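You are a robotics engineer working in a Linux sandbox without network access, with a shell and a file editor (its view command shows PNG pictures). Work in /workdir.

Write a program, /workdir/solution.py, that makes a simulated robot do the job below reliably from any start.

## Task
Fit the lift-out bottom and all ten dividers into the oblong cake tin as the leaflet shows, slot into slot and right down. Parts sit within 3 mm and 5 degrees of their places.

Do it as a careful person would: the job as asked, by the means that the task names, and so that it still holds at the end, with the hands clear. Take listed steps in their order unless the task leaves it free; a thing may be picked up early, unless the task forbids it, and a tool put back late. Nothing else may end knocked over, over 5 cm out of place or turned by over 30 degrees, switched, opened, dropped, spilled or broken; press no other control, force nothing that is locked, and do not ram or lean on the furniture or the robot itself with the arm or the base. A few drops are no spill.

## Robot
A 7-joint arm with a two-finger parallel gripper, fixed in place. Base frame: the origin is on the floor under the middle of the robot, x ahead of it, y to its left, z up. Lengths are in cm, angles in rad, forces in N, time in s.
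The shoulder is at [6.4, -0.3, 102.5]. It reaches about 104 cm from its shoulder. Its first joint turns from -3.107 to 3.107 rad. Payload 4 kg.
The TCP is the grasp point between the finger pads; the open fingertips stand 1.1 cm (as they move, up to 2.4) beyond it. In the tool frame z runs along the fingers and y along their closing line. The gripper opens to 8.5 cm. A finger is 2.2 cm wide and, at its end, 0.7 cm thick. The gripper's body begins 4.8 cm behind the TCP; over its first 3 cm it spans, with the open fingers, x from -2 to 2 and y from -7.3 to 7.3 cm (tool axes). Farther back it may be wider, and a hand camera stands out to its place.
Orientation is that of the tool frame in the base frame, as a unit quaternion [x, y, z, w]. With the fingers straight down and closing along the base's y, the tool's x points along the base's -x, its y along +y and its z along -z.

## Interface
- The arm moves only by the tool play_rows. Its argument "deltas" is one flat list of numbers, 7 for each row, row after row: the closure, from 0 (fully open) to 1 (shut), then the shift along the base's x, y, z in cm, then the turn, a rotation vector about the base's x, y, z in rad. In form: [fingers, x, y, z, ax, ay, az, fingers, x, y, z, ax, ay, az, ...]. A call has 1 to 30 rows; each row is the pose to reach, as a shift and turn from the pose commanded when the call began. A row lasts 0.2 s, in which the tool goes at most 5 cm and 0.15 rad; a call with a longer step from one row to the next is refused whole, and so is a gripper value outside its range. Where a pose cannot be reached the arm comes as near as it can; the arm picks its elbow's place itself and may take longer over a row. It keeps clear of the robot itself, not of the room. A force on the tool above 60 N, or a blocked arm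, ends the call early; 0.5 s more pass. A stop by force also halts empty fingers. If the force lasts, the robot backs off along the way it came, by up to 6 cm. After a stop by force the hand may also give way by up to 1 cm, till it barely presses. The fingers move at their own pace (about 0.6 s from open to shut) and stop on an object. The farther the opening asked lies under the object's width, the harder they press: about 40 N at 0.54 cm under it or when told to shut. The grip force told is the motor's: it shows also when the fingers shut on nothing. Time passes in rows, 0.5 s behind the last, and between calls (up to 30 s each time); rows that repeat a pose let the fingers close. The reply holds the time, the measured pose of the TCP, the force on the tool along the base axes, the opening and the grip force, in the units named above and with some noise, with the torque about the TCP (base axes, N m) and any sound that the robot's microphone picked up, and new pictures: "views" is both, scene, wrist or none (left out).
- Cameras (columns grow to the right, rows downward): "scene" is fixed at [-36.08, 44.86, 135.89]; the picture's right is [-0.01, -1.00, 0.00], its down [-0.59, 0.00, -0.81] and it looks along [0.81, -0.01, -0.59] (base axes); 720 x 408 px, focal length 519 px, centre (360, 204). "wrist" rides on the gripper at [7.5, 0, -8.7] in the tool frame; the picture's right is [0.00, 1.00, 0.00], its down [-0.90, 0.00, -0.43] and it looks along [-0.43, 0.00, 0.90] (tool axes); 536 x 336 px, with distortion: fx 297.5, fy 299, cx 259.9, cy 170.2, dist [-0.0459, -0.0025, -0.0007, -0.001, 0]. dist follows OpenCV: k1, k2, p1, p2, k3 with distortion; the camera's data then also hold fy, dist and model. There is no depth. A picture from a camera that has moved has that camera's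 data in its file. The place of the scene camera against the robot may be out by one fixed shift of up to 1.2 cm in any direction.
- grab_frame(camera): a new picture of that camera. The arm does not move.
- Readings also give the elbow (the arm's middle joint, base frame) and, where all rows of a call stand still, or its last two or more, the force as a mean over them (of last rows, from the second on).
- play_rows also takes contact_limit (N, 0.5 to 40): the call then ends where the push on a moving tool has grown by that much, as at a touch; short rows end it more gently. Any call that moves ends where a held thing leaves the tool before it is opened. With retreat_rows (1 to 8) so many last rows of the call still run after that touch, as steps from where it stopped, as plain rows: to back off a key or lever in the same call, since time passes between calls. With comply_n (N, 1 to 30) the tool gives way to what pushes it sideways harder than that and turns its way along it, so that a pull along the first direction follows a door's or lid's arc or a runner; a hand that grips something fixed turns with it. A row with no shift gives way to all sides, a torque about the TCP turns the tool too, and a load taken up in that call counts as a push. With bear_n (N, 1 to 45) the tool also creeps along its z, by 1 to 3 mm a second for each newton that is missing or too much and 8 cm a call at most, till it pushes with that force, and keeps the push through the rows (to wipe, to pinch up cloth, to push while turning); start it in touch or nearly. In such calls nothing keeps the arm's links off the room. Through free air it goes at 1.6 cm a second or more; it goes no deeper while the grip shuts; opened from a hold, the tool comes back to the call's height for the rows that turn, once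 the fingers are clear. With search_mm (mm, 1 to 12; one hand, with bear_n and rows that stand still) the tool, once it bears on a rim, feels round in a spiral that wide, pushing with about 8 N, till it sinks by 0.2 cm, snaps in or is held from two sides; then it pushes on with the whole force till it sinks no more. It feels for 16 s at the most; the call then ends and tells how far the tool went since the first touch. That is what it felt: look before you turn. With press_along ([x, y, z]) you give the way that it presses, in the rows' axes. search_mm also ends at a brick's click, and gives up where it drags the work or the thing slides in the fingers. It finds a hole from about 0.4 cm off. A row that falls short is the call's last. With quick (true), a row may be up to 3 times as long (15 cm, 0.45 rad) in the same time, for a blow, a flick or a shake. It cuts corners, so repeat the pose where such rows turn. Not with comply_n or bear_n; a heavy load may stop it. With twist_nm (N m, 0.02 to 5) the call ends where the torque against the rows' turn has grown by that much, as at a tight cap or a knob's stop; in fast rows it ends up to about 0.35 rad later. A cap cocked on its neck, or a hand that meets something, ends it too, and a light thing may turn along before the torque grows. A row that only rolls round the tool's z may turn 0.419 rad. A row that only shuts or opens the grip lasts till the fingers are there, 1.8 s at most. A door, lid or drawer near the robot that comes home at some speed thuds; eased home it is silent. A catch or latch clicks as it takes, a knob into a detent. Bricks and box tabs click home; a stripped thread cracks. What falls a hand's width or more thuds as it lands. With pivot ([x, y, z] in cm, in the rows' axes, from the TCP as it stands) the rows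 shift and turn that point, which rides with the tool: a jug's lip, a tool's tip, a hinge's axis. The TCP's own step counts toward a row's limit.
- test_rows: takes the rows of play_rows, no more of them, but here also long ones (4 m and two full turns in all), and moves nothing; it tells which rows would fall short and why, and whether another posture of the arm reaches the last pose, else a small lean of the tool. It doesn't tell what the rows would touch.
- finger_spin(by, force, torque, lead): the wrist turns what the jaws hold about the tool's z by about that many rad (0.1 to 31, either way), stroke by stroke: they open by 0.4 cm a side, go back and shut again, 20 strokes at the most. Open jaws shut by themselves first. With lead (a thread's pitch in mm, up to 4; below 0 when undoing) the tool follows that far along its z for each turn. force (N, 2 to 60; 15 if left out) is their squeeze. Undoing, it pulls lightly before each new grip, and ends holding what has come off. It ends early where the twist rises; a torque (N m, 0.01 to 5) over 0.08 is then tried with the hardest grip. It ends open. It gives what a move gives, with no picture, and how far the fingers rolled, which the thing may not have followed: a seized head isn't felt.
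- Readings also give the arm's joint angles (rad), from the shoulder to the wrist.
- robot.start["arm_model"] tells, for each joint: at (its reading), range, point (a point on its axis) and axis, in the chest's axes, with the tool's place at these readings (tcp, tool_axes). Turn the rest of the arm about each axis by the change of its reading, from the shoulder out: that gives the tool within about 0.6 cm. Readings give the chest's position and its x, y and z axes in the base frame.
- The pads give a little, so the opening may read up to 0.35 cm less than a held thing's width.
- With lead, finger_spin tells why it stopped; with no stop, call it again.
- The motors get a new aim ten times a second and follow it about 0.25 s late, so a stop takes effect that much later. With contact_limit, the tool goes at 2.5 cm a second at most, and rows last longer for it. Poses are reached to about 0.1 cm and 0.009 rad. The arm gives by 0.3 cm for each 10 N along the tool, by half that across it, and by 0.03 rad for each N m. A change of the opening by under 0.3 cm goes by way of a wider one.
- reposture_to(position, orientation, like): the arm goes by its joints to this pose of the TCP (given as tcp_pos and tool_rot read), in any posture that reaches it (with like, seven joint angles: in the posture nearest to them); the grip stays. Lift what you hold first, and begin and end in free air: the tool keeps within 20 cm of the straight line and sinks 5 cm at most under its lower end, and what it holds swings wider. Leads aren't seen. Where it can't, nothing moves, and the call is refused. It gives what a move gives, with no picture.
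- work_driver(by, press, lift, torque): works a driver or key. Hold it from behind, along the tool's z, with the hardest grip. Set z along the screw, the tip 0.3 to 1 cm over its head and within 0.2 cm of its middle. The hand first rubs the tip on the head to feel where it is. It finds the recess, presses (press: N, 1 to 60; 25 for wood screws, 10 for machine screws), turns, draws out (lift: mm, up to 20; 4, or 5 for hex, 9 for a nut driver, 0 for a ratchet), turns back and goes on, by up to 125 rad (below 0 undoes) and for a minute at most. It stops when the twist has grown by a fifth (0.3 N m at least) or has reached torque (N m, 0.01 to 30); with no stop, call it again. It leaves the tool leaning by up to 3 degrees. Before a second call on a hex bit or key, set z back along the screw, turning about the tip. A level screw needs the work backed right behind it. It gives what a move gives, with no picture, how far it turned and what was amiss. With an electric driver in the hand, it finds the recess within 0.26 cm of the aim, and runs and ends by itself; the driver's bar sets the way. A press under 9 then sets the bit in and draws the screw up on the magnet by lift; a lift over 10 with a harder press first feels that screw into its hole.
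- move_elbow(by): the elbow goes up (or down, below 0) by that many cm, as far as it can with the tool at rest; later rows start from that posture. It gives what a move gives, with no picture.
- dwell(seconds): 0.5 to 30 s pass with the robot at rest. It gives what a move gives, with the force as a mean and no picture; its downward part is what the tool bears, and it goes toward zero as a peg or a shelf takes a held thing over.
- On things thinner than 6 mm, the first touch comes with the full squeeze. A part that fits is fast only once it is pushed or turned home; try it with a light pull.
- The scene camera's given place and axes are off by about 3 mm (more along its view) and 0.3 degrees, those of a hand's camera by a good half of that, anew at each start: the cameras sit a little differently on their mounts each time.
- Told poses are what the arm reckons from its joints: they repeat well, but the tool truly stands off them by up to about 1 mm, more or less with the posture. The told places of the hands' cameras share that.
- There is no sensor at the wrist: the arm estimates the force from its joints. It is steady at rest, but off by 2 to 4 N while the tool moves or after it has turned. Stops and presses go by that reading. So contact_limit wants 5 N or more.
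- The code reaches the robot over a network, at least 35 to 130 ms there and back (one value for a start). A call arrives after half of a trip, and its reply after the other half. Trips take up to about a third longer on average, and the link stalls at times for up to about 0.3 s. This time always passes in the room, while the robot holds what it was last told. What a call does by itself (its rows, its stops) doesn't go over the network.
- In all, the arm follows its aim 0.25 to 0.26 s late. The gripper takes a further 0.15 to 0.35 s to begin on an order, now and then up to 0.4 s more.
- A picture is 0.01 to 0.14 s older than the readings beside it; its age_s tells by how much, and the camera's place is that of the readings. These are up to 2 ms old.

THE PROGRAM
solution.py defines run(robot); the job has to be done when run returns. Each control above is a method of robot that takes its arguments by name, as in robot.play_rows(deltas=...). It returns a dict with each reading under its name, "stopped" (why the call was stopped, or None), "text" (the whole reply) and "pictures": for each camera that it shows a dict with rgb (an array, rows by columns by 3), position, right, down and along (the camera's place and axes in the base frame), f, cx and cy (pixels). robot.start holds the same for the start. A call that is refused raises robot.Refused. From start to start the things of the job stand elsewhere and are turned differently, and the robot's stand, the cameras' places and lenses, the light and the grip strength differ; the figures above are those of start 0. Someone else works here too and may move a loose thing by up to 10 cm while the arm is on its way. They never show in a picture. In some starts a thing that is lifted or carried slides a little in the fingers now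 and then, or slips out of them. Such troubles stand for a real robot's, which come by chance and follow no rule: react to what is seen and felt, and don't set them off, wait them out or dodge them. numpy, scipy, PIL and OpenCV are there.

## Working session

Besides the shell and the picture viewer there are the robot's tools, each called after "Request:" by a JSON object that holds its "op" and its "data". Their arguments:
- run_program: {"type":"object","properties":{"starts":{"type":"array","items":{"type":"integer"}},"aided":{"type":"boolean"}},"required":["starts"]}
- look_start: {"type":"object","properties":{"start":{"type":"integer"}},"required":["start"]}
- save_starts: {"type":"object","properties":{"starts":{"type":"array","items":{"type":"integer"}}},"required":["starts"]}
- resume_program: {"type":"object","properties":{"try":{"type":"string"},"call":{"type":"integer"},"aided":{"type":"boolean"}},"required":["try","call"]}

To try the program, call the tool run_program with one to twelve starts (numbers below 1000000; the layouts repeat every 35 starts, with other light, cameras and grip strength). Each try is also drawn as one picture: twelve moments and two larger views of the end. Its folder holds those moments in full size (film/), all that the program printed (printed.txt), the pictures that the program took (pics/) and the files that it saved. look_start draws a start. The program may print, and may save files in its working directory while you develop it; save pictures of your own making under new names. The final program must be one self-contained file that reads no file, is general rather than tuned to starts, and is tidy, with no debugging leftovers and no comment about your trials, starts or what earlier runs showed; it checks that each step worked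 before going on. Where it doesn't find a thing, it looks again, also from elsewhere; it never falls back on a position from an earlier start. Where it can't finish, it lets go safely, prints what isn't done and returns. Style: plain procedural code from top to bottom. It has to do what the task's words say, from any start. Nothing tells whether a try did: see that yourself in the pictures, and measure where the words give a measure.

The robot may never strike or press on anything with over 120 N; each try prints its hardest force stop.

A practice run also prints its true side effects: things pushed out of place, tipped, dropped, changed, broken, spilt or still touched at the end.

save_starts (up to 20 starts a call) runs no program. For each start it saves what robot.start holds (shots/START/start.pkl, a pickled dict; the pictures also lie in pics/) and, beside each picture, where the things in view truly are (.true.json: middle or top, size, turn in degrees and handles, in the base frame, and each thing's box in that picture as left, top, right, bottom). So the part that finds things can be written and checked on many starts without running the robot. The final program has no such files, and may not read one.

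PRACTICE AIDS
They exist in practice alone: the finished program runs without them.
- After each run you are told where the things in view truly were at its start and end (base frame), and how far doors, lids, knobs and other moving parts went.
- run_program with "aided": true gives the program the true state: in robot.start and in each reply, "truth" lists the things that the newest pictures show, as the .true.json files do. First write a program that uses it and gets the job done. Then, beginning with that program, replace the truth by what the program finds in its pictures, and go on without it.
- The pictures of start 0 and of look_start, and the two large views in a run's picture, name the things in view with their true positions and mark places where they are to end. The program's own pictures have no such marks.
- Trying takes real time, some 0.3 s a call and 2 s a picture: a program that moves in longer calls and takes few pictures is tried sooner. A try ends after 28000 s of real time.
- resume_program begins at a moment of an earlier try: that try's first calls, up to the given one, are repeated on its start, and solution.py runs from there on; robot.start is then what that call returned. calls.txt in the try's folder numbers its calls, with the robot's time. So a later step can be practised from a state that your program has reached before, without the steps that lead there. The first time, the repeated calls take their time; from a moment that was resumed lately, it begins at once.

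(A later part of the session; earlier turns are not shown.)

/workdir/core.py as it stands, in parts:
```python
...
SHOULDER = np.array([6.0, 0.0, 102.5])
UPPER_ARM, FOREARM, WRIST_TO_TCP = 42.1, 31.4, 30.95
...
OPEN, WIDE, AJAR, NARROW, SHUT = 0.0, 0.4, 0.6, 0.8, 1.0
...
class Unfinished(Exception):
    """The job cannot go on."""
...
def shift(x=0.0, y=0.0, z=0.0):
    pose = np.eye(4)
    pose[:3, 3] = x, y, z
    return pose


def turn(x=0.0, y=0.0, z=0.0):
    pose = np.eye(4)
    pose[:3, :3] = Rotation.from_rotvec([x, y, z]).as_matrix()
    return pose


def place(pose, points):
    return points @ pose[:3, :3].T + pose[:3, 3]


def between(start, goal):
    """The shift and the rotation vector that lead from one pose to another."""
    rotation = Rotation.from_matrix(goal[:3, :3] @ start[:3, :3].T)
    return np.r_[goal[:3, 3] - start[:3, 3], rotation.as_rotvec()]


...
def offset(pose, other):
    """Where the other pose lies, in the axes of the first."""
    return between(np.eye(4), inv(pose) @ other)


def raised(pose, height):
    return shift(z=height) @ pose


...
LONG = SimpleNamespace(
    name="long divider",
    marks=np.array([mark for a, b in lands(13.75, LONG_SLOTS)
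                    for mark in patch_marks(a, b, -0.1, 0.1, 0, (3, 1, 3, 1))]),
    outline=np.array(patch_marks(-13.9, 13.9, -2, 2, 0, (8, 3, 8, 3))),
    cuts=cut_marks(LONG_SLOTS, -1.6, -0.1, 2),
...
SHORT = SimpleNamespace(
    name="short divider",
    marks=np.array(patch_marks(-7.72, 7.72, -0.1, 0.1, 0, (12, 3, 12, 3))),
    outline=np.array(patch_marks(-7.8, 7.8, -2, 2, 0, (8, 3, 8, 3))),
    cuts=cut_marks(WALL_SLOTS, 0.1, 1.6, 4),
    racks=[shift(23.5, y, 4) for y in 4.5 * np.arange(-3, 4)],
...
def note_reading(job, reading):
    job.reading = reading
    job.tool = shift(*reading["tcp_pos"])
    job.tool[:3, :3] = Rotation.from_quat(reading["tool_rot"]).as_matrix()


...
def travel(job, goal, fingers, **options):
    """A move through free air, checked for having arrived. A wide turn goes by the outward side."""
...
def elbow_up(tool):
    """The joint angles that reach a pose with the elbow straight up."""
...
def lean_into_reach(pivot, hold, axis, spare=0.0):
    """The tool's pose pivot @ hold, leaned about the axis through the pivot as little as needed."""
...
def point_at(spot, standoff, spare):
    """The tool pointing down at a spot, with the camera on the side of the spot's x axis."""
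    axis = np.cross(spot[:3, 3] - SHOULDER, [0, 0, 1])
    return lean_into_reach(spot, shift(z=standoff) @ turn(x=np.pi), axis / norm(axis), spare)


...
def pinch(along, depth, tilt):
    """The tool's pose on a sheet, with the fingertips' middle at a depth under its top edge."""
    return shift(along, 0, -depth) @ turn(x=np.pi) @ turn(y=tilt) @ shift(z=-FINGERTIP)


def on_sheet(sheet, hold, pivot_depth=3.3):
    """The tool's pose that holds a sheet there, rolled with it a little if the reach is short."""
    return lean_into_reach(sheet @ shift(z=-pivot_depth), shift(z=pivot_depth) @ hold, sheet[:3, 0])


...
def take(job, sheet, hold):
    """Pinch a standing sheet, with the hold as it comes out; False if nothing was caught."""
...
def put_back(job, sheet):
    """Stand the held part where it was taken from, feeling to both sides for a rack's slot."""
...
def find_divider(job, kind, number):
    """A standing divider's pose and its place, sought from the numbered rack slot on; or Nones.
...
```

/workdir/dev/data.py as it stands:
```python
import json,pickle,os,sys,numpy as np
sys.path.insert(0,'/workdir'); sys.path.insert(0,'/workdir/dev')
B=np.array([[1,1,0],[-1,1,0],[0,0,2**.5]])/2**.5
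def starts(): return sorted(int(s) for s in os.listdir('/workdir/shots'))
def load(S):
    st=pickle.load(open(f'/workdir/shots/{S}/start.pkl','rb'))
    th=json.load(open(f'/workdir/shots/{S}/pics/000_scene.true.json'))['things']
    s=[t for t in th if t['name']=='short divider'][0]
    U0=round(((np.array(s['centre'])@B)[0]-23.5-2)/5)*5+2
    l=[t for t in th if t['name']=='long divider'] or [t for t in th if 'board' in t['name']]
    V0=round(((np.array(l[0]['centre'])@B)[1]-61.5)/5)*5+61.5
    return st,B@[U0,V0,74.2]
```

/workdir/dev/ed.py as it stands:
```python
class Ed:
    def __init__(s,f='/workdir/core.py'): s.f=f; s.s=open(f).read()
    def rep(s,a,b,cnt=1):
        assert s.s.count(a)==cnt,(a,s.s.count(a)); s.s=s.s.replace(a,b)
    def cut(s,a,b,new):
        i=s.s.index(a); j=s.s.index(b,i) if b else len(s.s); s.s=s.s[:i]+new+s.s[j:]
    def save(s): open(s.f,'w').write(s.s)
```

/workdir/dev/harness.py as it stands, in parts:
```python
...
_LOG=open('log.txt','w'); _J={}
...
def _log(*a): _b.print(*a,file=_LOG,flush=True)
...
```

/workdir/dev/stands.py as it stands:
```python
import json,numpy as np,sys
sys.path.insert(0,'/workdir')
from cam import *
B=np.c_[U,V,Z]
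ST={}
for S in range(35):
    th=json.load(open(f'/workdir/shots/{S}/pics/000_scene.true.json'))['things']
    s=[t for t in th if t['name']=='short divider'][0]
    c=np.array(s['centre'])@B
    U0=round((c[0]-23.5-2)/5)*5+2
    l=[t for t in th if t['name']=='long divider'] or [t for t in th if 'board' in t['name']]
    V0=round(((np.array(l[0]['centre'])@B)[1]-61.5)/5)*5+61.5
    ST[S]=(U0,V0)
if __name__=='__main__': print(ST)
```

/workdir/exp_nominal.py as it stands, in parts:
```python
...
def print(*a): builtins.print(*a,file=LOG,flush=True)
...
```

```bash
cd /workdir && for s in 128 21 24 266 279 0; do echo == $s; grep -E "STAND|MATCH|SIGHT|TIN|RETURN|REFUSED|APPROACH" runs/056_start$s/log.txt | cut -c1-150; done
```

```text
== 128
STAND -3 66.5
MATCH 2 [ 1.59 -0.03 71.00 -0.00] 0.43
  APPROACH True [-13.82 -38.19 129.89] [ 0.00  0.00  0.03 -0.00 -0.03  0.00  0.01] None
SIGHT [-44.46  -4.40  67.01 -44.16] -> None score 0.21 z 108.27
  APPROACH True [  9.16 -63.88 144.49] [-0.02  0.00 -0.01 -0.01 -0.01  0.01  0.01] None
MATCH 4 [ 1.59 -0.03 71.00 -0.00] 0.40
  APPROACH True [  1.74 -35.53 134.49] [ 0.00 -0.01  0.01  0.01 -0.01 -0.01  0.01] None
SIGHT [ -5.48 -11.54  64.48  -0.00] -> None score 0.84 z 110.01
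  APPROACH True [  7.45 -65.02 144.50] [ 0.07 -0.01  0.07  0.00 -0.00  0.00  0.01] None
MATCH 6 [ 1.59 -0.03 71.00 -0.00] 0.40
  APPROACH True [  8.65 -64.39 144.51] [-0.13  0.00 -0.12 -0.01 -0.02  0.01  0.02] None
MATCH 8 [ 1.59 -0.03 71.00 -0.00] 0.40
  APPROACH True [  4.08 -31.22 130.70] [ 0.00 -0.00  0.03  0.01 -0.03 -0.00  0.01] None
SIGHT [-1.41  8.27 75.40 -0.00] -> [-3.00  8.31 78.43 -0.08] score 1.00 z 102.81
TIN [-3.00  8.24 78.59 -0.10] agree 0.99 mount [-0.09 -0.02 -0.16 -0.04  0.09 -0.00]
  APPROACH True [ 18.92 -41.11 137.00] [-0.06  0.00 -0.07 -0.01 -0.03  0.03  0.05] None
  APPROACH True [ 19.21 -28.37 124.50] [-0.00  0.00 -0.00 -0.00 -0.00  0.00 -0.00] None
RETURN look True
  APPROACH True [ 18.63 -41.13 137.00] [-0.05 -0.00 -0.06 -0.01 -0.02  0.03  0.04] None
  APPROACH True [ 19.07 -28.39 124.50] [-0.00  0.00  0.01 -0.00 -0.00  0.00  0.00] None
RETURN look True
== 21
STAND 2 51.5
MATCH 2 [-0.59 -2.00 77.00 -0.00] 0.59
  APPROACH True [-14.60 -21.80 131.39] [-0.00  0.00  0.00 -0.00 -0.01  0.00  0.01] None
SIGHT [-36.38  -1.46  74.42 -34.38] -> None score 0.20 z 110.04
  APPROACH True [  4.37 -48.96 144.51] [-0.13 -0.00 -0.12 -0.00 -0.02  0.00  0.02] None
MATCH 4 [-0.59 -2.00 77.00 -0.00] 0.60
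  APPROACH True [  5.62 -34.53 142.51] [ 0.01  0.00  0.03  0.00 -0.01  0.00  0.02] None
SIGHT [12.48 -9.93 66.16 -0.00] -> None score 0.53 z 110.0
  APPROACH True [  0.97 -49.65 144.49] [ 0.14 -0.00  0.13  0.00  0.02  0.01 -0.01] None
MATCH 6 [-0.59 -2.00 77.00 -0.00] 0.54
  APPROACH True [  3.52 -49.53 144.49] [-0.17  0.00 -0.16 -0.01 -0.01  0.00  0.01] None
MATCH 8 [-0.59 -2.00 77.00 -0.00] 0.56
  APPROACH True [ -0.16 -18.42 133.01] [ 0.00  0.00  0.03 -0.01 -0.02  0.01  0.01] None
SIGHT [-3.59  6.30 81.40 -0.00] -> [-3.22  8.33 78.59 -0.01] score 1.00 z 100.98
TIN [-2.99  8.25 78.53  0.01] agree 0.89 mount [-0.06  0.02  0.07 -0.80  0.05 -0.00]
REFUSED reposture_to it found no way there; nothing moved
  APPROACH False [ 10.08 -21.58 134.89] [ 0.52  0.18  0.42 -1.06 -1.29  1.99  1.02] None
REFUSED reposture_to it found no way there; nothing moved
  APPROACH False [ 10.08 -21.58 134.89] [ 0.52  0.36  0.42 -1.00 -1.55  1.90  1.35] None
== 24
STAND 7 51.5
MATCH 2 [-1.34 -0.59 74.00 -0.00] 0.49
  APPROACH True [-19.71 -23.50 132.80] [-0.00  0.01 -0.00 -0.01  0.00  0.01 -0.00] None
SIGHT [-42.34  -0.29  81.69  -0.00] -> None score 0.61 z 113.5
  APPROACH True [ -0.69 -48.88 144.50] [-0.08 -0.00 -0.07 -0.01 -0.02  0.01  0.02] None
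MATCH 4 [ 0.07  0.83 74.00  3.00] 0.36
  APPROACH True [ -4.59 -32.98 142.01] [-0.00 -0.00  0.00  0.00 -0.00 -0.00  0.01] None
SIGHT [-10.18  -8.04  67.28   3.00] -> None score 0.59 z 109.99
  APPROACH True [ -2.68 -50.02 144.51] [ 0.09 -0.00  0.09  0.00  0.01  0.01 -0.01] None
MATCH 6 [-1.34 -0.59 74.00 -0.00] 0.43
  APPROACH True [ -1.55 -49.57 144.50] [-0.11 -0.00 -0.10 -0.00 -0.02  0.00  0.02] None
MATCH 8 [-1.34 -0.59 74.00 -0.00] 0.44
  APPROACH True [ -3.17 -17.14 131.90] [ 0.01 -0.01  0.04  0.02 -0.03 -0.01  0.01] None
SIGHT [-4.34  7.71 78.40 -0.00] -> [-3.14  8.29 78.74  0.13] score 1.00 z 101.19
TIN [-3.06  8.20 78.59  0.13] agree 0.96 mount [-0.20  0.10  0.18  0.28  0.50 -0.00]
REFUSED reposture_to it found no way there; nothing moved
  APPROACH False [  8.27 -20.96 133.40] [ 0.53  0.20  0.40 -1.06 -1.48  2.04  1.20] None
REFUSED reposture_to it found no way there; nothing moved
  APPROACH False [  8.27 -20.96 133.40] [ 0.53  0.35  0.40 -1.01 -1.71  1.99  1.51] None
== 266
STAND 2 51.5
MATCH 2 [ 0.83 -0.59 74.00 -0.00] 0.38
  APPROACH True [-19.97 -26.06 131.20] [-0.01  0.00 -0.05 -0.01  0.04  0.01 -0.00] None
SIGHT [-45.22  -4.96  69.58 -44.16] -> None score 0.20 z 109.65
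  APPROACH True [  4.36 -48.81 144.49] [-0.08  0.00 -0.07 -0.01 -0.02  0.01  0.02] None
MATCH 4 [ 0.83 -0.59 74.00 -0.00] 0.41
  APPROACH True [  4.00 -36.59 143.21] [-0.00 -0.00  0.00  0.00 -0.00 -0.00  0.00] None
SIGHT [  6.90 -11.43  66.76  -0.00] -> None score 0.57 z 109.99
  APPROACH True [  1.05 -49.72 144.50] [ 0.02 -0.00  0.02  0.00 -0.00 -0.00  0.01] None
MATCH 6 [ 0.83 -0.59 74.00 -0.00] 0.41
  APPROACH True [  3.43 -49.45 144.51] [-0.15  0.00 -0.14 -0.01 -0.03  0.01  0.03] None
MATCH 8 [ 0.83 -0.59 74.00 -0.00] 0.42
  APPROACH True [  0.31 -16.92 131.59] [ 0.01 -0.00  0.05 -0.00 -0.04  0.00  0.01] None
SIGHT [-2.17  7.71 78.40 -0.00] -> [-3.21  8.35 78.46 -0.03] score 1.00 z 100.37
TIN [-2.95  8.28 78.63 -0.04] agree 0.89 mount [-0.09  0.19 -0.13 -0.10  0.32 -0.00]
REFUSED reposture_to it found no way there; nothing moved
  APPROACH False [ 10.43 -21.80 134.89] [ 0.51  0.18  0.38 -1.08 -1.27  2.00  1.00] None
REFUSED reposture_to it found no way there; nothing moved
  APPROACH False [ 10.43 -21.80 134.89] [ 0.51  0.36  0.38 -1.02 -1.52  1.90  1.33] None
== 279
STAND 2 61.5
MATCH 2 [ 2.24 -3.52 77.00 -0.00] 0.38
  APPROACH True [-17.37 -35.68 132.79] [-0.00  0.01  0.01 -0.01 -0.00  0.01  0.01] None
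SIGHT [-43.80  -7.89  82.89 -44.16] -> None score 0.21 z 113.96
  APPROACH True [  4.28 -59.05 144.51] [-0.05 -0.00 -0.04  0.00 -0.01  0.00  0.02] None
MATCH 4 [ 0.83 -2.10 77.00 -0.00] 0.37
  APPROACH True [  5.42 -37.38 139.39] [-0.01 -0.00 -0.01  0.00  0.00 -0.00  0.00] None
SIGHT [  8.52 -12.02  67.82  -0.00] -> None score 0.57 z 110.03
  APPROACH True [  1.46 -59.87 144.50] [ 0.14 -0.00  0.14  0.00  0.01  0.01 -0.00] None
MATCH 6 [ 0.83 -2.10 77.00 -0.00] 0.39
  APPROACH True [  3.49 -59.53 144.51] [-0.12  0.00 -0.11 -0.01 -0.01  0.01  0.01] None
MATCH 8 [-0.59 -0.69 74.00 -0.00] 0.39
  APPROACH True [  0.06 -26.64 131.31] [ 0.01  0.00  0.04 -0.00 -0.03  0.00  0.01] None
SIGHT [-3.59  7.61 78.40 -0.00] -> [-2.97  8.39 78.26  0.12] score 1.00 z 100.36
TIN [-2.93  8.24 78.59  0.07] agree 0.90 mount [-0.09  0.09 -0.30  0.20 -0.24  0.00]
  APPROACH True [ 17.16 -39.37 137.50] [-0.06 -0.00 -0.08 -0.00 -0.02  0.04  0.04] None
  APPROACH True [ 16.67 -27.28 128.21] [-0.01 -0.00 -0.04  0.00  0.03 -0.00 -0.01] None
RETURN look True
REFUSED reposture_to it found no way there; nothing moved
  APPROACH False [ 16.67 -27.28 128.21] [ 0.18  0.32 -0.04 -1.32 -0.92  2.06  0.88] None
REFUSED reposture_to it found no way there; nothing moved
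  APPROACH False [ 16.67 -27.28 128.21] [ 0.18  0.46 -0.04 -1.27 -1.19  1.97  1.20] None
== 0
STAND -8 61.5
MATCH 2 [-0.49 -2.10 74.00 -0.00] 0.50
  APPROACH True [ -5.88 -32.52 131.32] [ 0.01 -0.01  0.05  0.01 -0.04 -0.00  0.01] None
SIGHT [-36.27  -1.56  78.97 -34.38] -> None score 0.22 z 110.03
  APPROACH True [ 14.37 -58.95 144.51] [-0.11 -0.00 -0.10 -0.00 -0.02  0.00  0.02] None
MATCH 4 [ 0.93 -0.69 74.00 -0.00] 0.47
  APPROACH True [ 12.73 -26.80 131.49] [ 0.00 -0.00  0.02  0.01 -0.01 -0.00  0.00] None
SIGHT [12.24 -2.46 65.15 -0.00] -> None score 0.46 z 110.0
  APPROACH True [ 11.75 -59.86 144.50] [ 0.07 -0.00  0.08 -0.00 -0.00  0.01  0.01] None
MATCH 6 [ 0.93 -0.69 74.00 -0.00] 0.48
  APPROACH True [ 13.86 -59.30 144.49] [-0.14  0.00 -0.13 -0.00 -0.02  0.00  0.03] None
MATCH 8 [ 0.93 -0.69 74.00 -0.00] 0.49
  APPROACH True [  6.44 -26.98 131.11] [ 0.01 -0.00  0.04  0.01 -0.03 -0.00  0.01] None
SIGHT [-2.07  7.61 78.40 -0.00] -> [-3.18  8.28 78.43 -0.10] score 1.00 z 100.39
TIN [-3.09  8.30 78.60 -0.08] agree 0.89 mount [ 0.05  0.13 -0.13  0.20 -0.08  0.00]
  APPROACH True [ 21.14 -37.88 138.69] [-0.06  0.00 -0.07 -0.00 -0.04  0.02  0.06] None
  APPROACH True [ 20.86 -28.12 131.60] [-0.00 -0.00  0.00  0.00  0.00 -0.00 -0.00] None
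RETURN look True
  APPROACH True [ 21.01 -37.88 138.79] [-0.05 -0.00 -0.07 -0.01 -0.02  0.02  0.04] None
  APPROACH True [ 20.86 -28.12 131.60] [-0.00 -0.00  0.01 -0.00 -0.01  0.00  0.01] None
RETURN look True
```

```bash
cd /workdir && cp core.py dev/core_v7a.py && cat > dev/fk.py <<'EOF'
import sys; sys.path.insert(0,'/workdir/dev')
from data import *
from core import *
np.set_printoptions(suppress=True,precision=2,linewidth=200)
def fk(q): return shift(*SHOULDER)@turn(z=q[0])@turn(y=q[1])@shift(z=UPPER_ARM)@turn(y=q[3])@shift(z=FOREARM)@turn(z=-q[4])@turn(y=q[5])@turn(z=-q[6])@shift(z=WRIST_TO_TCP)@turn(z=np.pi)
for st in ((2,51.5),(7,51.5),(2,61.5),(-3,66.5),(-8,61.5)):
    board=shift(*(B@[*st,74.2]))@turn(z=-np.pi/4)
  
    for kind in (SHORT,LONG):
        bed=board@kind.bed
        look=point_at(bed@shift(5),18,1.5); clear=bed@shift(0,-1.25,14)@turn(x=.94)@pinch(0,0,0)
        a,b=np.array(elbow_up(look)),np.array(elbow_up(clear))
        assert norm(between(fk(a),look))<.01
        T=[fk(a+(b-a)*t) for t in np.linspace(0,1,21)]
        P=np.array([t[:3,3] for t in T]); d=P[-1]-P[0]; d/=norm(d)
        dev=norm(np.cross(P-P[0],d),axis=1).max()
        c=np.array([[x,0,z] for x in (-7.8,7.8) for z in (1.1,5.1)]); low=np.array([place(t,c)[:,2].min() for t in T])
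        print(st,kind.name[:2],a,b,'sink %.1f dev %.1f held sink %.1f low %.1f'%(min(P[0,2],P[-1,2])-P[:,2].min(),dev,min(low[0],low[-1])-low.min(),low.min()), 'mid',offset(bed,T[10])[:3])
EOF
python3 dev/fk.py
```

```text
(2, 51.5) sh [ 0.29  0.67  0.    1.25  0.    1.22 -1.08] [-0.01  0.5   0.    2.33  1.01 -0.75 -1.89] sink 2.7 dev 12.4 held sink 6.6 low 81.6 mid [18.3  -2.16 12.99]
(2, 51.5) lo [ 1.33  0.69  0.    1.2   0.    1.24 -0.54] [ 0.81  0.67  0.    1.88 -1.2   1.05  0.87] sink 1.3 dev 3.7 held sink 4.5 low 83.7 mid [-2.44 -0.68 14.07]
(7, 51.5) sh [ 0.22  0.73  0.    1.14  0.    1.28 -1.  ] [-0.12  0.54  0.    2.22  1.2  -0.75 -2.02] sink 1.6 dev 14.1 held sink 5.7 low 82.5 mid [21.19 -3.3  14.3 ]
(7, 51.5) lo [ 1.25  0.64  0.    1.31  0.    1.19 -0.46] [ 0.7   0.67  0.    1.88 -1.12  1.11  0.9 ] sink 1.6 dev 3.2 held sink 4.6 low 83.6 mid [-2.16 -1.18 13.85]
(2, 61.5) sh [ 0.37  0.91  0.    0.77  0.    1.46 -1.15] [ 0.18  0.59  0.    2.09  0.95 -0.6  -2.04] sink 1.5 dev 11.0 held sink 5.4 low 82.8 mid [18.64  0.07 14.04]
(2, 61.5) lo [ 1.25  0.95  0.    0.7   0.    1.49 -0.46] [ 0.81  0.82  0.    1.51 -1.1   1.14  0.65] sink 1.3 dev 3.4 held sink 4.0 low 84.2 mid [-1.03 -0.24 14.09]
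(-3, 66.5) sh [ 0.46  1.03  0.    0.53  0.    1.58 -1.25] [ 0.36  0.61  0.    2.03  0.75 -0.51 -1.99] sink 1.9 dev 9.1 held sink 5.4 low 82.8 mid [15.94  2.35 13.58]
(-3, 66.5) lo [ 1.28  1.07  0.    0.45  0.    1.54 -0.49] [ 0.89  0.92  0.    1.28 -1.08  1.14  0.49] sink 1.4 dev 3.4 held sink 3.5 low 84.6 mid [-1.27 -0.36 14.  ]
(-8, 61.5) sh [ 0.52  0.81  0.    0.98  0.    1.35 -1.3 ] [ 0.43  0.53  0.    2.24  0.51 -0.6  -1.79] sink 3.4 dev 8.1 held sink 6.3 low 81.9 mid [11.22  1.82 12.12]
(-8, 61.5) lo [ 1.38  1.06  0.    0.45  0.    1.58 -0.59] [ 0.99  0.84  0.    1.46 -1.18  1.03  0.56] sink 1.0 dev 4.2 held sink 3.5 low 84.7 mid [-1.54  0.54 14.49]
```

```bash
cd /workdir && cat > dev/fk2.py <<'EOF'
import sys,io,contextlib; sys.path.insert(0,'/workdir/dev')
with contextlib.redirect_stdout(io.StringIO()): from fk import *
from stands import ST
out=[]
for dx in (-10,-5,0,5):
 for dy in (0,-10,-15,-20,-25):
  for h in (14,18,24):
    r=[]
    for kind,half in ((SHORT,7.8),(LONG,14)):
        w=[]
        for st in set(ST.values()):
            bed=shift(*(B@[*st,74.2]))@turn(z=-np.pi/4)@kind.bed
            look=point_at(bed@shift(dx,dy),h,1.5); clear=bed@shift(0,-1.25,14)@turn(x=.94)@pinch(0,0,0)
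            a,b=np.array(elbow_up(look)),np.array(elbow_up(clear))
            T=[fk(a+(b-a)*t) for t in np.linspace(0,1,11)]
            P=np.array([t[:3,3] for t in T]); d=P[-1]-P[0]; L=norm(d); d/=L
            dev=norm(P-P[0]-np.clip((P-P[0])@d,0,L)[:,None]*d,axis=1).max()
            c=np.array([[x,0,z] for x in (-half,half) for z in (1.1,5.1)]); low=np.array([place(t,c)[:,2].min() for t in T])
            w.append([dev,min(P[0,2],P[-1,2])-P[:,2].min(),-low.min(),a[3]])
        r+=list(np.max(w,0))
    out.append([dx,dy,h,*r])
out=np.array(out); print(out[np.argsort(out[:,3])][:14]); print(out[(out[:,0]==5)&(out[:,1]==0)])
EOF
python3 dev/fk2.py
```

```text
[[-10.   -15.    14.    10.69   3.1  -81.1    2.02   5.7    2.01 -80.58   2.05]
 [-10.   -10.    14.    11.1    3.35 -80.86   1.87   5.     2.06 -80.17   2.  ]
 [-10.   -20.    14.    11.42   2.8  -81.36   2.16   5.63   1.97 -81.02   2.08]
 [-10.   -15.    18.    11.82   2.89 -82.97   1.95   6.16   1.18 -83.39   1.98]
 [-10.   -25.    14.    12.02   2.44 -81.64   2.28   5.13   1.97 -81.48   2.08]
 [-10.   -10.    18.    12.26   3.21 -82.6    1.81   5.83   1.23 -82.89   1.93]
 [-10.   -20.    18.    12.68   2.52 -83.37   2.08   5.87   1.15 -83.88   2.01]
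 [-10.   -25.    18.    13.43   2.08 -83.75   2.2    5.21   1.14 -84.32   2.02]
 [ -5.   -15.    14.    14.17   3.12 -80.78   1.96   6.05   2.15 -80.57   1.9 ]
 [ -5.   -20.    14.    14.19   2.83 -80.98   2.09   5.72   2.13 -80.95   1.93]
 [-10.   -15.    24.    14.24   1.39 -84.86   1.83   6.54   0.   -87.03   1.86]
 [ -5.   -25.    14.    14.24   2.49 -81.19   2.21   5.15   2.13 -81.35   1.93]
 [ -5.   -10.    14.    14.36   3.37 -80.59   1.82   5.84   2.17 -80.21   1.85]
 [-10.   -10.    24.    14.52   1.73 -84.46   1.69   6.62   0.   -86.49   1.81]]
[[  5.     0.    14.    20.3    3.88 -79.81   1.32   5.03   2.4  -79.85   1.37]
 [  5.     0.    18.    20.72   3.84 -81.4    1.25   4.74   1.67 -82.29   1.31]
 [  5.     0.    24.    22.56   2.41 -83.2    1.13   5.08   0.   -85.58   1.19]]
```

```bash
cd /workdir && cat > dev/edit26.py <<'EOF'
import sys
sys.path.insert(0, 'dev')
from ed import Ed
e = Ed()
e.cut('def approach(job, goal):', 'def lean_into_reach(', '''def reposture(job, joints):
    """Go to joint angles that have the elbow straight up; False if the way is refused."""
    swing, lean, _, bend, roll, pitch, spin = joints
    elbow = shift(*SHOULDER) @ turn(z=swing) @ turn(y=lean) @ shift(z=UPPER_ARM)
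    hand = elbow @ turn(y=bend) @ shift(z=FOREARM) @ turn(z=-roll) @ turn(y=pitch)
    tool = hand @ turn(z=np.pi - spin) @ shift(z=WRIST_TO_TCP)
    try:
        note_reading(job, job.robot.reposture_to(
            position=tool[:3, 3].tolist(), like=joints.tolist(),
            orientation=Rotation.from_matrix(tool[:3, :3]).as_quat().tolist()))
    except job.robot.Refused:
        return False
    job.aim = job.tool
    return True


def approach(job, goal):
    """Go to a pose with the elbow up and clear of the room, in two halves if need be; or False."""
    joints = elbow_up(goal)
    halfway = (elbow_up(job.aim) + joints) / 2
    return reposture(job, joints) or (reposture(job, halfway) and reposture(job, joints))


''')
e.rep('''    return [swing, lean, 0.0, bend, -roll, pitch, -spin]
''', '''    return np.array([swing, lean, 0.0, bend, -roll, pitch, -spin])
''')
e.rep('''    approach(job, upright)
    return job.hold is not None
''', '''    if not approach(job, upright):
        raise Unfinished("the hand could not be turned upright again")
    return job.hold is not None
''')
e.save()
EOF
python3 dev/edit26.py; awk 'length>100' core.py
python3 - <<'EOF'
import sys; sys.path.insert(0,'/workdir/dev')
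from stands import ST
d={}
for s,v in ST.items(): d.setdefault(v,[]).append(s)
for k in sorted(d): print(k,d[k])
EOF
cat > dev/e13.py <<'EOF'

def fit_bottom(job):
    kind = SHORT
    bed = job.board @ kind.bed
    sheet, home = find_divider(job, kind, 1)
    take(job, sheet, pinch(0, 1.3, 0))
    travel(job, on_sheet(raised(sheet, 12), job.hold), SHUT, stride=1.5)
    look = point_at(bed @ shift(5), 18, 1.5)
    clear = bed @ shift(0, -1.25, 14) @ turn(x=0.94) @ pinch(0, 0, 0)
    low = bed @ shift(0, -1.25, 7) @ turn(x=0.94) @ pinch(0, 0, 0)
    travel(job, look, SHUT)
    for k in range(2):
        if not approach(job, clear): break
        travel(job, low, SHUT, stride=2); travel(job, clear, SHUT, stride=2)
        r = approach(job, look); _log('RETURN', r)
        if not r: break
        travel(job, look, SHUT)
    else:
        put_back(job, home)
    import os; _LOG.flush(); os._exit(3)
EOF
cat core.py dev/harness.py dev/e13.py > solution.py
```

```text
(-8, 56.5) [2, 11]
(-8, 61.5) [0]
(-3, 56.5) [22, 28, 33]
(-3, 61.5) [9, 26]
(-3, 66.5) [23]
(2, 51.5) [7, 21]
(2, 56.5) [10, 18, 29]
(2, 61.5) [3, 20, 31, 32, 34]
(2, 66.5) [5, 12, 14, 16]
(7, 51.5) [24]
(7, 56.5) [15]
(7, 61.5) [1, 4, 8]
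(7, 66.5) [13, 19, 27, 30]
(12, 56.5) [6, 25]
(12, 61.5) [17]
```

Request:
{"op": "run_program", "data": {"starts": [21,24,6,17,13,2], "aided": true}}

```text
start 21: the program did not end by itself; ended at 122 s after 49 calls; force stops 0; side effects: none; picture: runs/057_start21/film.png
truly, at the start (base frame, cm): lift-out bottom middle [28.6, 30.1, 77.1], turned -45.0 degrees; long divider middle [16.8, 56.1, 76.2], turned 45.0 degrees; long divider middle [19.7, 53.1, 76.2], turned 45.0 degrees; long divider middle [22.7, 50.1, 76.2], turned 45.0 degrees; short divider middle [44.9, 8.8, 76.2], turned -45.0 degrees; short divider middle [48.1, 12.0, 76.2], turned -45.0 degrees; short divider middle [51.3, 15.2, 76.2], turned -45.0 degrees; short divider middle [54.4, 18.4, 76.2], turned -45.0 degrees; short divider middle [57.6, 21.6, 76.2], turned -45.0 degrees; short divider middle [60.8, 24.7, 76.2], turned -45.0 degrees; short divider middle [64.0, 27.9, 76.2], turned -45.0 degrees; green t-shirt middle [3.3, 65.5, 76.0], its own corners (two of the hem, then the upper outer ends) [[1.6, 70.1, 73.6], [2.8, 64.0, 76.1], [3.3, 78.1, 73.6], [-4.7, 61.7, 73.5]], the middle of its top edge [15.8, 66.7, 73.7], 20% lying open; oblong cake tin middle [41.6, 43.0, 76.4], turned -45.0 degrees; divider board middle [37.8, 35.0, 74.3], turned -45.0 degrees; wash tray middle [12.2, 74.4, 75.5], turned -45.0 degrees
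truly, at the end (base frame, cm): lift-out bottom middle [28.6, 30.1, 77.1], turned -45.0 degrees; long divider middle [16.8, 56.1, 76.2], turned 45.0 degrees; long divider middle [19.7, 53.1, 76.2], turned 45.0 degrees; long divider middle [22.7, 50.1, 76.2], turned 45.0 degrees; short divider middle [44.9, 8.8, 76.2], turned -45.0 degrees; short divider middle [47.8, 11.7, 77.6], turned -45.0 degrees; short divider middle [51.3, 15.2, 76.2], turned -45.0 degrees; short divider middle [54.4, 18.4, 76.2], turned -45.0 degrees; short divider middle [57.6, 21.6, 76.2], turned -45.0 degrees; short divider middle [60.8, 24.7, 76.2], turned -45.0 degrees; short divider middle [64.0, 27.9, 76.2], turned -45.0 degrees; folded maroon t-shirt middle [71.2, 4.4, 76.1], turned -44.0 degrees; folded grey t-shirt middle [71.5, 5.3, 74.0], turned -46.0 degrees; divider board middle [37.8, 35.0, 74.3], turned -45.0 degrees; oblong cake tin middle [41.6, 43.0, 76.4], turned -45.0 degrees

start 24: the program did not end by itself; ended at 110 s after 39 calls; force stops 0; side effects: none; picture: runs/057_start24/film.png
truly, at the start (base frame, cm): lift-out bottom middle [33.4, 23.6, 77.1], turned 135.0 degrees; long divider middle [20.3, 52.5, 76.2], turned 45.0 degrees; long divider middle [23.3, 49.6, 76.2], turned 45.0 degrees; long divider middle [26.2, 46.6, 76.2], turned 45.0 degrees; short divider middle [48.4, 5.3, 76.2], turned -45.0 degrees; short divider middle [51.6, 8.5, 76.2], turned -45.0 degrees; short divider middle [54.8, 11.7, 76.2], turned -45.0 degrees; short divider middle [58.0, 14.8, 76.2], turned -45.0 degrees; short divider middle [61.2, 18.0, 76.2], turned -45.0 degrees; short divider middle [64.3, 21.2, 76.2], turned -45.0 degrees; short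 divider middle [67.5, 24.4, 76.2], turned -45.0 degrees; folded maroon t-shirt middle [74.8, 0.8, 76.1], turned -44.0 degrees
truly, at the end (base frame, cm): lift-out bottom middle [33.4, 23.6, 77.1], turned 135.0 degrees; long divider middle [20.3, 52.5, 76.2], turned 45.0 degrees; long divider middle [23.3, 49.6, 76.2], turned 45.0 degrees; long divider middle [26.2, 46.6, 76.2], turned 45.0 degrees; short divider middle [48.4, 5.3, 76.2], turned -45.0 degrees; short divider middle [51.7, 8.4, 76.2], turned -45.0 degrees; short divider middle [54.8, 11.7, 76.2], turned -45.0 degrees; short divider middle [58.0, 14.8, 76.2], turned -45.0 degrees; short divider middle [61.2, 18.0, 76.2], turned -45.0 degrees; short divider middle [64.3, 21.2, 76.2], turned -45.0 degrees; short divider middle [67.5, 24.4, 76.2], turned -45.0 degrees; folded maroon t-shirt middle [74.8, 0.8, 76.1], turned -44.0 degrees; folded grey t-shirt middle [75.1, 1.8, 74.0], turned -46.0 degrees; divider board middle [41.4, 31.5, 74.3], turned -45.0 degrees; oblong cake tin middle [45.1, 39.5, 76.4], turned -45.0 degrees

start 6: the program crashed; ended at 55 s after 17 calls; force stops 0; side effects: none; picture: runs/057_start6/film.png
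truly, at the start (base frame, cm): lift-out bottom middle [39.2, 26.5, 77.1], turned -45.0 degrees; long divider middle [27.4, 52.5, 76.2], turned 45.0 degrees; long divider middle [30.3, 49.6, 76.2], turned 45.0 degrees; long divider middle [33.3, 46.6, 76.2], turned 45.0 degrees; short divider middle [55.5, 5.3, 76.2], turned -45.0 degrees; short divider middle [58.7, 8.5, 76.2], turned -45.0 degrees; short divider middle [61.9, 11.7, 76.2], turned -45.0 degrees; short divider middle [65.1, 14.8, 76.2], turned -45.0 degrees; short divider middle [68.2, 18.0, 76.2], turned -45.0 degrees; short divider middle [71.4, 21.2, 76.2], turned -45.0 degrees; short divider middle [74.6, 24.4, 76.2], turned -45.0 degrees; divider board middle [48.4, 31.5, 74.3], turned -45.0 degrees; oblong cake tin middle [52.2, 39.5, 76.4], turned -45.0 degrees
truly, at the end (base frame, cm): lift-out bottom middle [39.2, 26.5, 77.1], turned -45.0 degrees; long divider middle [27.4, 52.5, 76.2], turned 45.0 degrees; long divider middle [30.3, 49.6, 76.2], turned 45.0 degrees; long divider middle [33.3, 46.6, 76.2], turned 45.0 degrees; short divider middle [55.5, 5.3, 76.2], turned -45.0 degrees; short divider middle [58.7, 8.5, 76.2], turned -45.0 degrees; short divider middle [61.9, 11.7, 76.2], turned -45.0 degrees; short divider middle [65.1, 14.8, 76.2], turned -45.0 degrees; short divider middle [68.2, 18.0, 76.2], turned -45.0 degrees; short divider middle [71.4, 21.2, 76.2], turned -45.0 degrees; short divider middle [74.6, 24.4, 76.2], turned -45.0 degrees; folded maroon t-shirt middle [81.8, 0.8, 76.1], turned -44.0 degrees; folded grey t-shirt middle [82.1, 1.8, 74.0], turned -46.0 degrees; divider board middle [48.4, 31.5, 74.3], turned -45.0 degrees; oblong cake tin middle [52.2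, 39.5, 76.4], turned -45.0 degrees
A part has slipped out of the fingers.
Traceback (most recent call last):
  File "solution.py", line 1058, in run
    _run(rob)
    ~~~~^^^^^
  File "solution.py", line 960, in run
    fit_bottom(job)
    ~~~~~~~~~~^^^^^
  File "solution.py", line 1068, in fit_bottom
    travel(job, on_sheet(raised(sheet, 12), job.hold), SHUT, stride=1.5)
    ~~~~~~^^^^^^^^^^^^^^^^^^^^^^^^^^^^^^^^^^^^^^^^^^^^^^^^^^^^^^^^^^^^^^
  File "solution.py", line 377, in travel
    move(job, goal, fingers, **options)
    ~~~~^^^^^^^^^^^^^^^^^^^^^^^^^^^^^^^
  File "solution.py", line 1005, in move
    try: _move(job,goal,fingers,**k)
         ~~~~~^^^^^^^^^^^^^^^^^^^^^^
  File "solution.py", line 368, in move
    raise Slipped
<run_path>.Slipped

start 17: the program did not end by itself; ended at 59 s after 19 calls; force stops 0; side effects: short divider is still touched; picture: runs/057_start17/film.png
truly, at the start (base frame, cm): lift-out bottom middle [42.8, 30.1, 77.1], turned -45.0 degrees; long divider middle [30.9, 56.1, 76.2], turned 45.0 degrees; long divider middle [33.9, 53.1, 76.2], turned 45.0 degrees; long divider middle [36.8, 50.1, 76.2], turned 45.0 degrees; short divider middle [59.0, 8.8, 76.2], turned -45.0 degrees; short divider middle [62.2, 12.0, 76.2], turned -45.0 degrees; short divider middle [65.4, 15.2, 76.2], turned -45.0 degrees; short divider middle [68.6, 18.4, 76.2], turned -45.0 degrees; short divider middle [71.8, 21.6, 76.2], turned -45.0 degrees; short divider middle [75.0, 24.7, 76.2], turned -45.0 degrees; short divider middle [78.1, 27.9, 76.2], turned -45.0 degrees; divider board middle [52.0, 35.0, 74.3], turned -45.0 degrees; oblong cake tin middle [55.7, 43.0, 76.4], turned -45.0 degrees
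truly, at the end (base frame, cm): lift-out bottom middle [42.8, 30.1, 77.1], turned -45.0 degrees; long divider middle [30.9, 56.1, 76.2], turned 45.0 degrees; long divider middle [33.9, 53.1, 76.2], turned 45.0 degrees; long divider middle [36.8, 50.1, 76.2], turned 45.0 degrees; short divider middle [59.0, 8.8, 76.2], turned -45.0 degrees; short divider middle [88.4, -0.6, 91.3], turned -70.0 degrees; short divider middle [65.4, 15.2, 76.2], turned -45.0 degrees; short divider middle [68.6, 18.4, 76.2], turned -45.0 degrees; short divider middle [71.8, 21.6, 76.2], turned -45.0 degrees; short divider middle [75.0, 24.7, 76.2], turned -45.0 degrees; short divider middle [78.1, 27.9, 76.2], turned -45.0 degrees; folded maroon t-shirt middle [85.4, 4.4, 76.1], turned -44.0 degrees; folded grey t-shirt middle [85.7, 5.3, 74.0], turned -46.0 degrees; round pie tin middle [120.2, 4.2, 75.3], turned 135.0 degrees

start 13: the program crashed; ended at 99 s after 34 calls; force stops 0; side effects: none; picture: runs/057_start13/film.png
truly, at the start (base frame, cm): lift-out bottom middle [42.8, 37.1, 77.1], turned -45.0 degrees; long divider middle [30.9, 63.1, 76.2], turned 45.0 degrees; long divider middle [33.9, 60.2, 76.2], turned 45.0 degrees; long divider middle [36.8, 57.2, 76.2], turned 45.0 degrees; short divider middle [59.0, 15.9, 76.2], turned -45.0 degrees; short divider middle [62.2, 19.1, 76.2], turned -45.0 degrees; short divider middle [65.4, 22.3, 76.2], turned -45.0 degrees; short divider middle [68.6, 25.5, 76.2], turned -45.0 degrees; short divider middle [71.8, 28.6, 76.2], turned -45.0 degrees; short divider middle [75.0, 31.8, 76.2], turned -45.0 degrees; short divider middle [78.1, 35.0, 76.2], turned -45.0 degrees
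truly, at the end (base frame, cm): lift-out bottom middle [42.8, 37.1, 77.1], turned -45.0 degrees; long divider middle [30.9, 63.1, 76.2], turned 45.0 degrees; long divider middle [33.9, 60.2, 76.2], turned 45.0 degrees; long divider middle [36.8, 57.2, 76.2], turned 45.0 degrees; short divider middle [59.0, 15.9, 76.2], turned -45.0 degrees; short divider middle [72.8, 24.6, 75.5], turned -46.0 degrees; short divider middle [65.4, 22.3, 76.2], turned -45.0 degrees; short divider middle [68.5, 25.4, 76.2], turned -45.0 degrees; short divider middle [71.8, 28.7, 76.2], turned -45.0 degrees; short divider middle [75.0, 31.8, 76.2], turned -45.0 degrees; short divider middle [78.1, 35.0, 76.2], turned -45.0 degrees; folded maroon t-shirt middle [85.4, 11.4, 76.1], turned -44.0 degrees; folded grey t-shirt middle [85.7, 12.4, 74.0], turned -46.0 degrees; divider board middle [52.0, 42.1, 74.3], turned -45.0 degrees; oblong cake tin middle [55.8, 50.1, 76.4], turned -45.0 degrees
A part has slipped out of the fingers.
Traceback (most recent call last):
  File "solution.py", line 1058, in run
    _run(rob)
    ~~~~^^^^^
  File "solution.py", line 960, in run
    fit_bottom(job)
    ~~~~~~~~~~^^^^^
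  File "solution.py", line 1078, in fit_bottom
    travel(job, look, SHUT)
    ~~~~~~^^^^^^^^^^^^^^^^^
  File "solution.py", line 377, in travel
    move(job, goal, fingers, **options)
    ~~~~^^^^^^^^^^^^^^^^^^^^^^^^^^^^^^^
  File "solution.py", line 1005, in move
    try: _move(job,goal,fingers,**k)
         ~~~~~^^^^^^^^^^^^^^^^^^^^^^
  File "solution.py", line 368, in move
    raise Slipped
<run_path>.Slipped

start 2: the program did not end by itself; ended at 117 s after 42 calls; force stops 0; side effects: none; picture: runs/057_start2/film.png
truly, at the start (base frame, cm): lift-out bottom middle [25.1, 40.7, 77.1], turned -45.0 degrees; long divider middle [13.2, 66.7, 76.2], turned 45.0 degrees; long divider middle [16.2, 63.7, 76.2], turned 45.0 degrees; long divider middle [19.2, 60.7, 76.2], turned 45.0 degrees; short divider middle [41.4, 19.4, 76.2], turned -45.0 degrees; short divider middle [44.5, 22.6, 76.2], turned -45.0 degrees; short divider middle [47.7, 25.8, 76.2], turned -45.0 degrees; short divider middle [50.9, 29.0, 76.2], turned -45.0 degrees; short divider middle [54.1, 32.2, 76.2], turned -45.0 degrees; short divider middle [57.3, 35.4, 76.2], turned -45.0 degrees; short divider middle [60.5, 38.5, 76.2], turned -45.0 degrees; divider board middle [34.3, 45.6, 74.3], turned -45.0 degrees; folded maroon t-shirt middle [67.7, 15.0, 76.1], turned -44.0 degrees; oblong cake tin middle [38.0, 53.6, 76.4], turned -45.0 degrees; folded grey t-shirt middle [68.0, 15.9, 74.0], turned -46.0 degrees
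truly, at the end (base frame, cm): lift-out bottom middle [25.1, 40.7, 77.1], turned -45.0 degrees; long divider middle [13.2, 66.7, 76.2], turned 45.0 degrees; long divider middle [16.2, 63.7, 76.2], turned 45.0 degrees; long divider middle [19.2, 60.7, 76.2], turned 45.0 degrees; short divider middle [41.4, 19.4, 76.2], turned -45.0 degrees; short divider middle [45.9, 24.0, 75.7], turned -45.0 degrees; short divider middle [47.7, 25.8, 76.2], turned -45.0 degrees; short divider middle [50.9, 29.0, 76.2], turned -45.0 degrees; short divider middle [54.1, 32.2, 76.2], turned -45.0 degrees; short divider middle [57.3, 35.4, 76.2], turned -45.0 degrees; short divider middle [60.5, 38.5, 76.2], turned -45.0 degrees; folded maroon t-shirt middle [67.7, 15.0, 76.1], turned -44.0 degrees; folded grey t-shirt middle [68.0, 15.9, 74.0], turned -46.0 degrees; divider board middle [34.3, 45.6, 74.3], turned -45.0 degrees; oblong cake tin middle [38.0, 53.6, 76.4], turned -45.0 degrees
```

```bash
cd /workdir && for d in $(ls -dt runs/*_start* | head -6); do echo == $d; grep -E "STAND|RETURN|REFUSED|APPROACH|PUTBACK|SLIP" $d/log.txt | cut -c1-120; done
```

```text
== runs/057_start21
STAND 2 51.5
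  APPROACH True [ -0.10 -18.48 133.09] [ 0.00  0.00  0.02 -0.00 -0.02  0.00  0.01] None
REFUSED reposture_to it found no way there; nothing moved
  APPROACH True [ 17.45 -34.05 139.41] [-0.03 -0.00 -0.04 -0.00 -0.00  0.02  0.00] None
REFUSED reposture_to it found no way there; nothing moved
  APPROACH True [ 15.18 -24.57 135.49] [-0.00  0.00 -0.00 -0.01 -0.00  0.00  0.00] None
RETURN True
  APPROACH True [ 17.59 -34.31 139.41] [-0.04 -0.00 -0.06  0.00 -0.02  0.03  0.02] None
  APPROACH True [ 15.05 -24.68 135.60] [-0.00 -0.00  0.00  0.01 -0.00 -0.00  0.00] None
RETURN True
  PUTBACK call 49
== runs/057_start2
STAND -8 56.5
  APPROACH True [  5.31 -22.43 131.30] [ 0.00  0.00  0.02 -0.00 -0.02  0.00  0.01] None
  APPROACH True [ 21.51 -34.80 139.60] [-0.05  0.00 -0.06 -0.00 -0.02  0.01  0.04] None
  APPROACH True [ 20.65 -27.02 135.11] [-0.01 -0.01 -0.01  0.01  0.01 -0.01 -0.00] None
RETURN True
  APPROACH True [ 21.37 -34.94 139.71] [-0.04 -0.00 -0.05 -0.00 -0.03  0.02  0.04] None
  APPROACH True [ 20.52 -26.88 134.99] [-0.00 -0.00  0.01  0.00 -0.01 -0.00  0.01] None
RETURN True
  PUTBACK call 42
== runs/057_start13
STAND 7 66.5
  APPROACH True [ -1.92 -31.01 130.59] [-0.00  0.01 -0.02 -0.01  0.02  0.01 -0.01] None
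REFUSED reposture_to it found no way there; nothing moved
  APPROACH True [ 14.30 -41.94 135.11] [-0.05  0.00 -0.06 -0.00 -0.00  0.03  0.03] None
  APPROACH True [ 14.14 -29.65 122.91] [-0.01 -0.00 -0.02  0.00  0.02 -0.00 -0.00] None
RETURN True
REFUSED reposture_to it found no way there; nothing moved
  APPROACH True [ 14.27 -41.95 135.20] [-0.05  0.00 -0.07 -0.00  0.00  0.03  0.02] None
REFUSED reposture_to it found no way there; nothing moved
  APPROACH True [ 13.93 -29.59 123.11] [-0.01 -0.01 -0.01  0.01  0.01 -0.01 -0.00] None
RETURN True
SLIP call 32 t 96.7 since grip 46.5 tcp [27.99  0.80 93.75] stopped in row 1: the held thing left the tool; the commande
== runs/057_start24
STAND 7 51.5
  APPROACH True [ -2.96 -16.78 131.50] [-0.00  0.00 -0.02 -0.01  0.02  0.01 -0.00] None
REFUSED reposture_to it found no way there; nothing moved
  APPROACH True [ 15.05 -34.96 138.50] [-0.04  0.00 -0.05 -0.00 -0.00  0.02  0.01] None
REFUSED reposture_to it found no way there; nothing moved
  APPROACH True [ 13.07 -24.09 133.81] [-0.01  0.00 -0.02 -0.00  0.01  0.00  0.00] None
RETURN True
REFUSED reposture_to it found no way there; nothing moved
  APPROACH True [ 15.15 -35.02 138.59] [-0.04 -0.00 -0.05 -0.01  0.01  0.02 -0.00] None
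REFUSED reposture_to it found no way there; nothing moved
  APPROACH True [ 12.86 -23.99 133.89] [-0.00  0.00  0.00 -0.01 -0.00  0.01  0.01] None
RETURN True
  PUTBACK call 39
== runs/057_start17
STAND 12 61.5
  APPROACH True [ -4.91 -26.85 131.41] [ 0.00 -0.00  0.01  0.00 -0.01 -0.00  0.00] None
REFUSED reposture_to it found no way there; nothing moved
REFUSED reposture_to it found no way there; nothing moved
  APPROACH False [ 12.31 -32.24 129.59] [ 0.13  0.19  0.03 -0.71 -0.70  1.11  0.67] None
== runs/057_start6
STAND 12 56.5
  APPROACH True [ -4.78 -21.99 131.59] [ 0.00  0.00  0.02 -0.01 -0.02  0.01  0.01] None
SLIP call 15 t 52.9 since grip 2.8 tcp [23.67 -8.90 91.23] stopped in row 10: the held thing left the tool; the commande
```

```bash
cd /workdir && cat > dev/edit27.py <<'EOF'
import sys
sys.path.insert(0, 'dev')
from ed import Ed
e = Ed()
e.rep('''def reposture(job, joints):
    """Go to joint angles that have the elbow straight up; False if the way is refused."""
''', '''def reposture(job, joints, halvings):
    """Go to joint angles with the elbow up, in shorter stretches if the way swings too wide."""
''')
e.rep('''    except job.robot.Refused:
        return False
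    job.aim = job.tool
''', '''    except job.robot.Refused:
        stages = ((elbow_up(job.aim) + joints) / 2, joints)
        return halvings > 0 and all(reposture(job, stage, halvings - 1) for stage in stages)
    job.aim = job.tool
''')
e.cut('def approach(job, goal):', 'def lean_into_reach(', '''def approach(job, goal):
    """Go to a pose by the joints, with the elbow up and clear of the room; False if refused."""
    return reposture(job, elbow_up(goal), halvings=2)


''')
e.save()
EOF
python3 dev/edit27.py; awk 'length>100' core.py; cat core.py dev/harness.py dev/e13.py > solution.py; tail -12 runs/057_start2/log.txt | cut -c1-170
```

```text
    . 32 100.5 [23.52 -9.13 83.34] e [-0.01 -0.06  0.01] [-6 -4  4] F [ 0  1 -1] op 0.19 
    . 33 101.5 [23.50 -9.07 83.31] e [-0.03  0.00 -0.02] [1 1 4] F [0 0 0] op 0.19 
    . 34 103.9 [23.58 -9.09 80.69] e [ 0.05 -0.02  1.36] [ 3  2 -5] F [ 0 -2  0] op 0.19 stopped in row 9: the force on the tool changed by
    . 35 105.3 [23.54 -8.59 83.32] e [ 0.01  0.03 -0.01] [-3 -5  4] F [-1 -2  0] op 0.19 
    . 36 107.7 [23.46 -8.59 80.68] e [-0.07  0.03  1.35] [-4 -2  4] F [ 1 -1 -1] op 0.19 stopped in row 9: the force on the tool changed by
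    . 37 109.1 [23.55 -9.23 83.31] e [ 0.02 -0.01 -0.02] [ 1  1 -5] F [ 0  1 -1] op 0.19 
    . 38 110.1 [23.55 -9.23 83.28] e [ 0.02 -0.01 -0.05] [ 1  1 -5] F [ 0  1 -1] op 0.19 
    . 39 111.1 [23.55 -9.24 83.41] e [ 0.02 -0.02  0.08] [ 2 -1  4] F [ 0  1 -2] op 0.19 
    . 40 113.6 [23.53 -9.25 80.67] e [-0.00 -0.03  1.34] [ 2 -1  4] F [1 0 2] op 0.19 stopped in row 10: the force on the tool changed b
    . 41 115.6 [23.54 -9.24 80.67] e [0.01 0.01 0.00] [0 0 0] F [1 1 1] op 1.22 
    . 42 116.8 [23.54 -9.25 83.42] e [ 0.01 -0.00  0.00] [0 0 0] F [1 0 0] op 1.22 
  PUTBACK call 42
```

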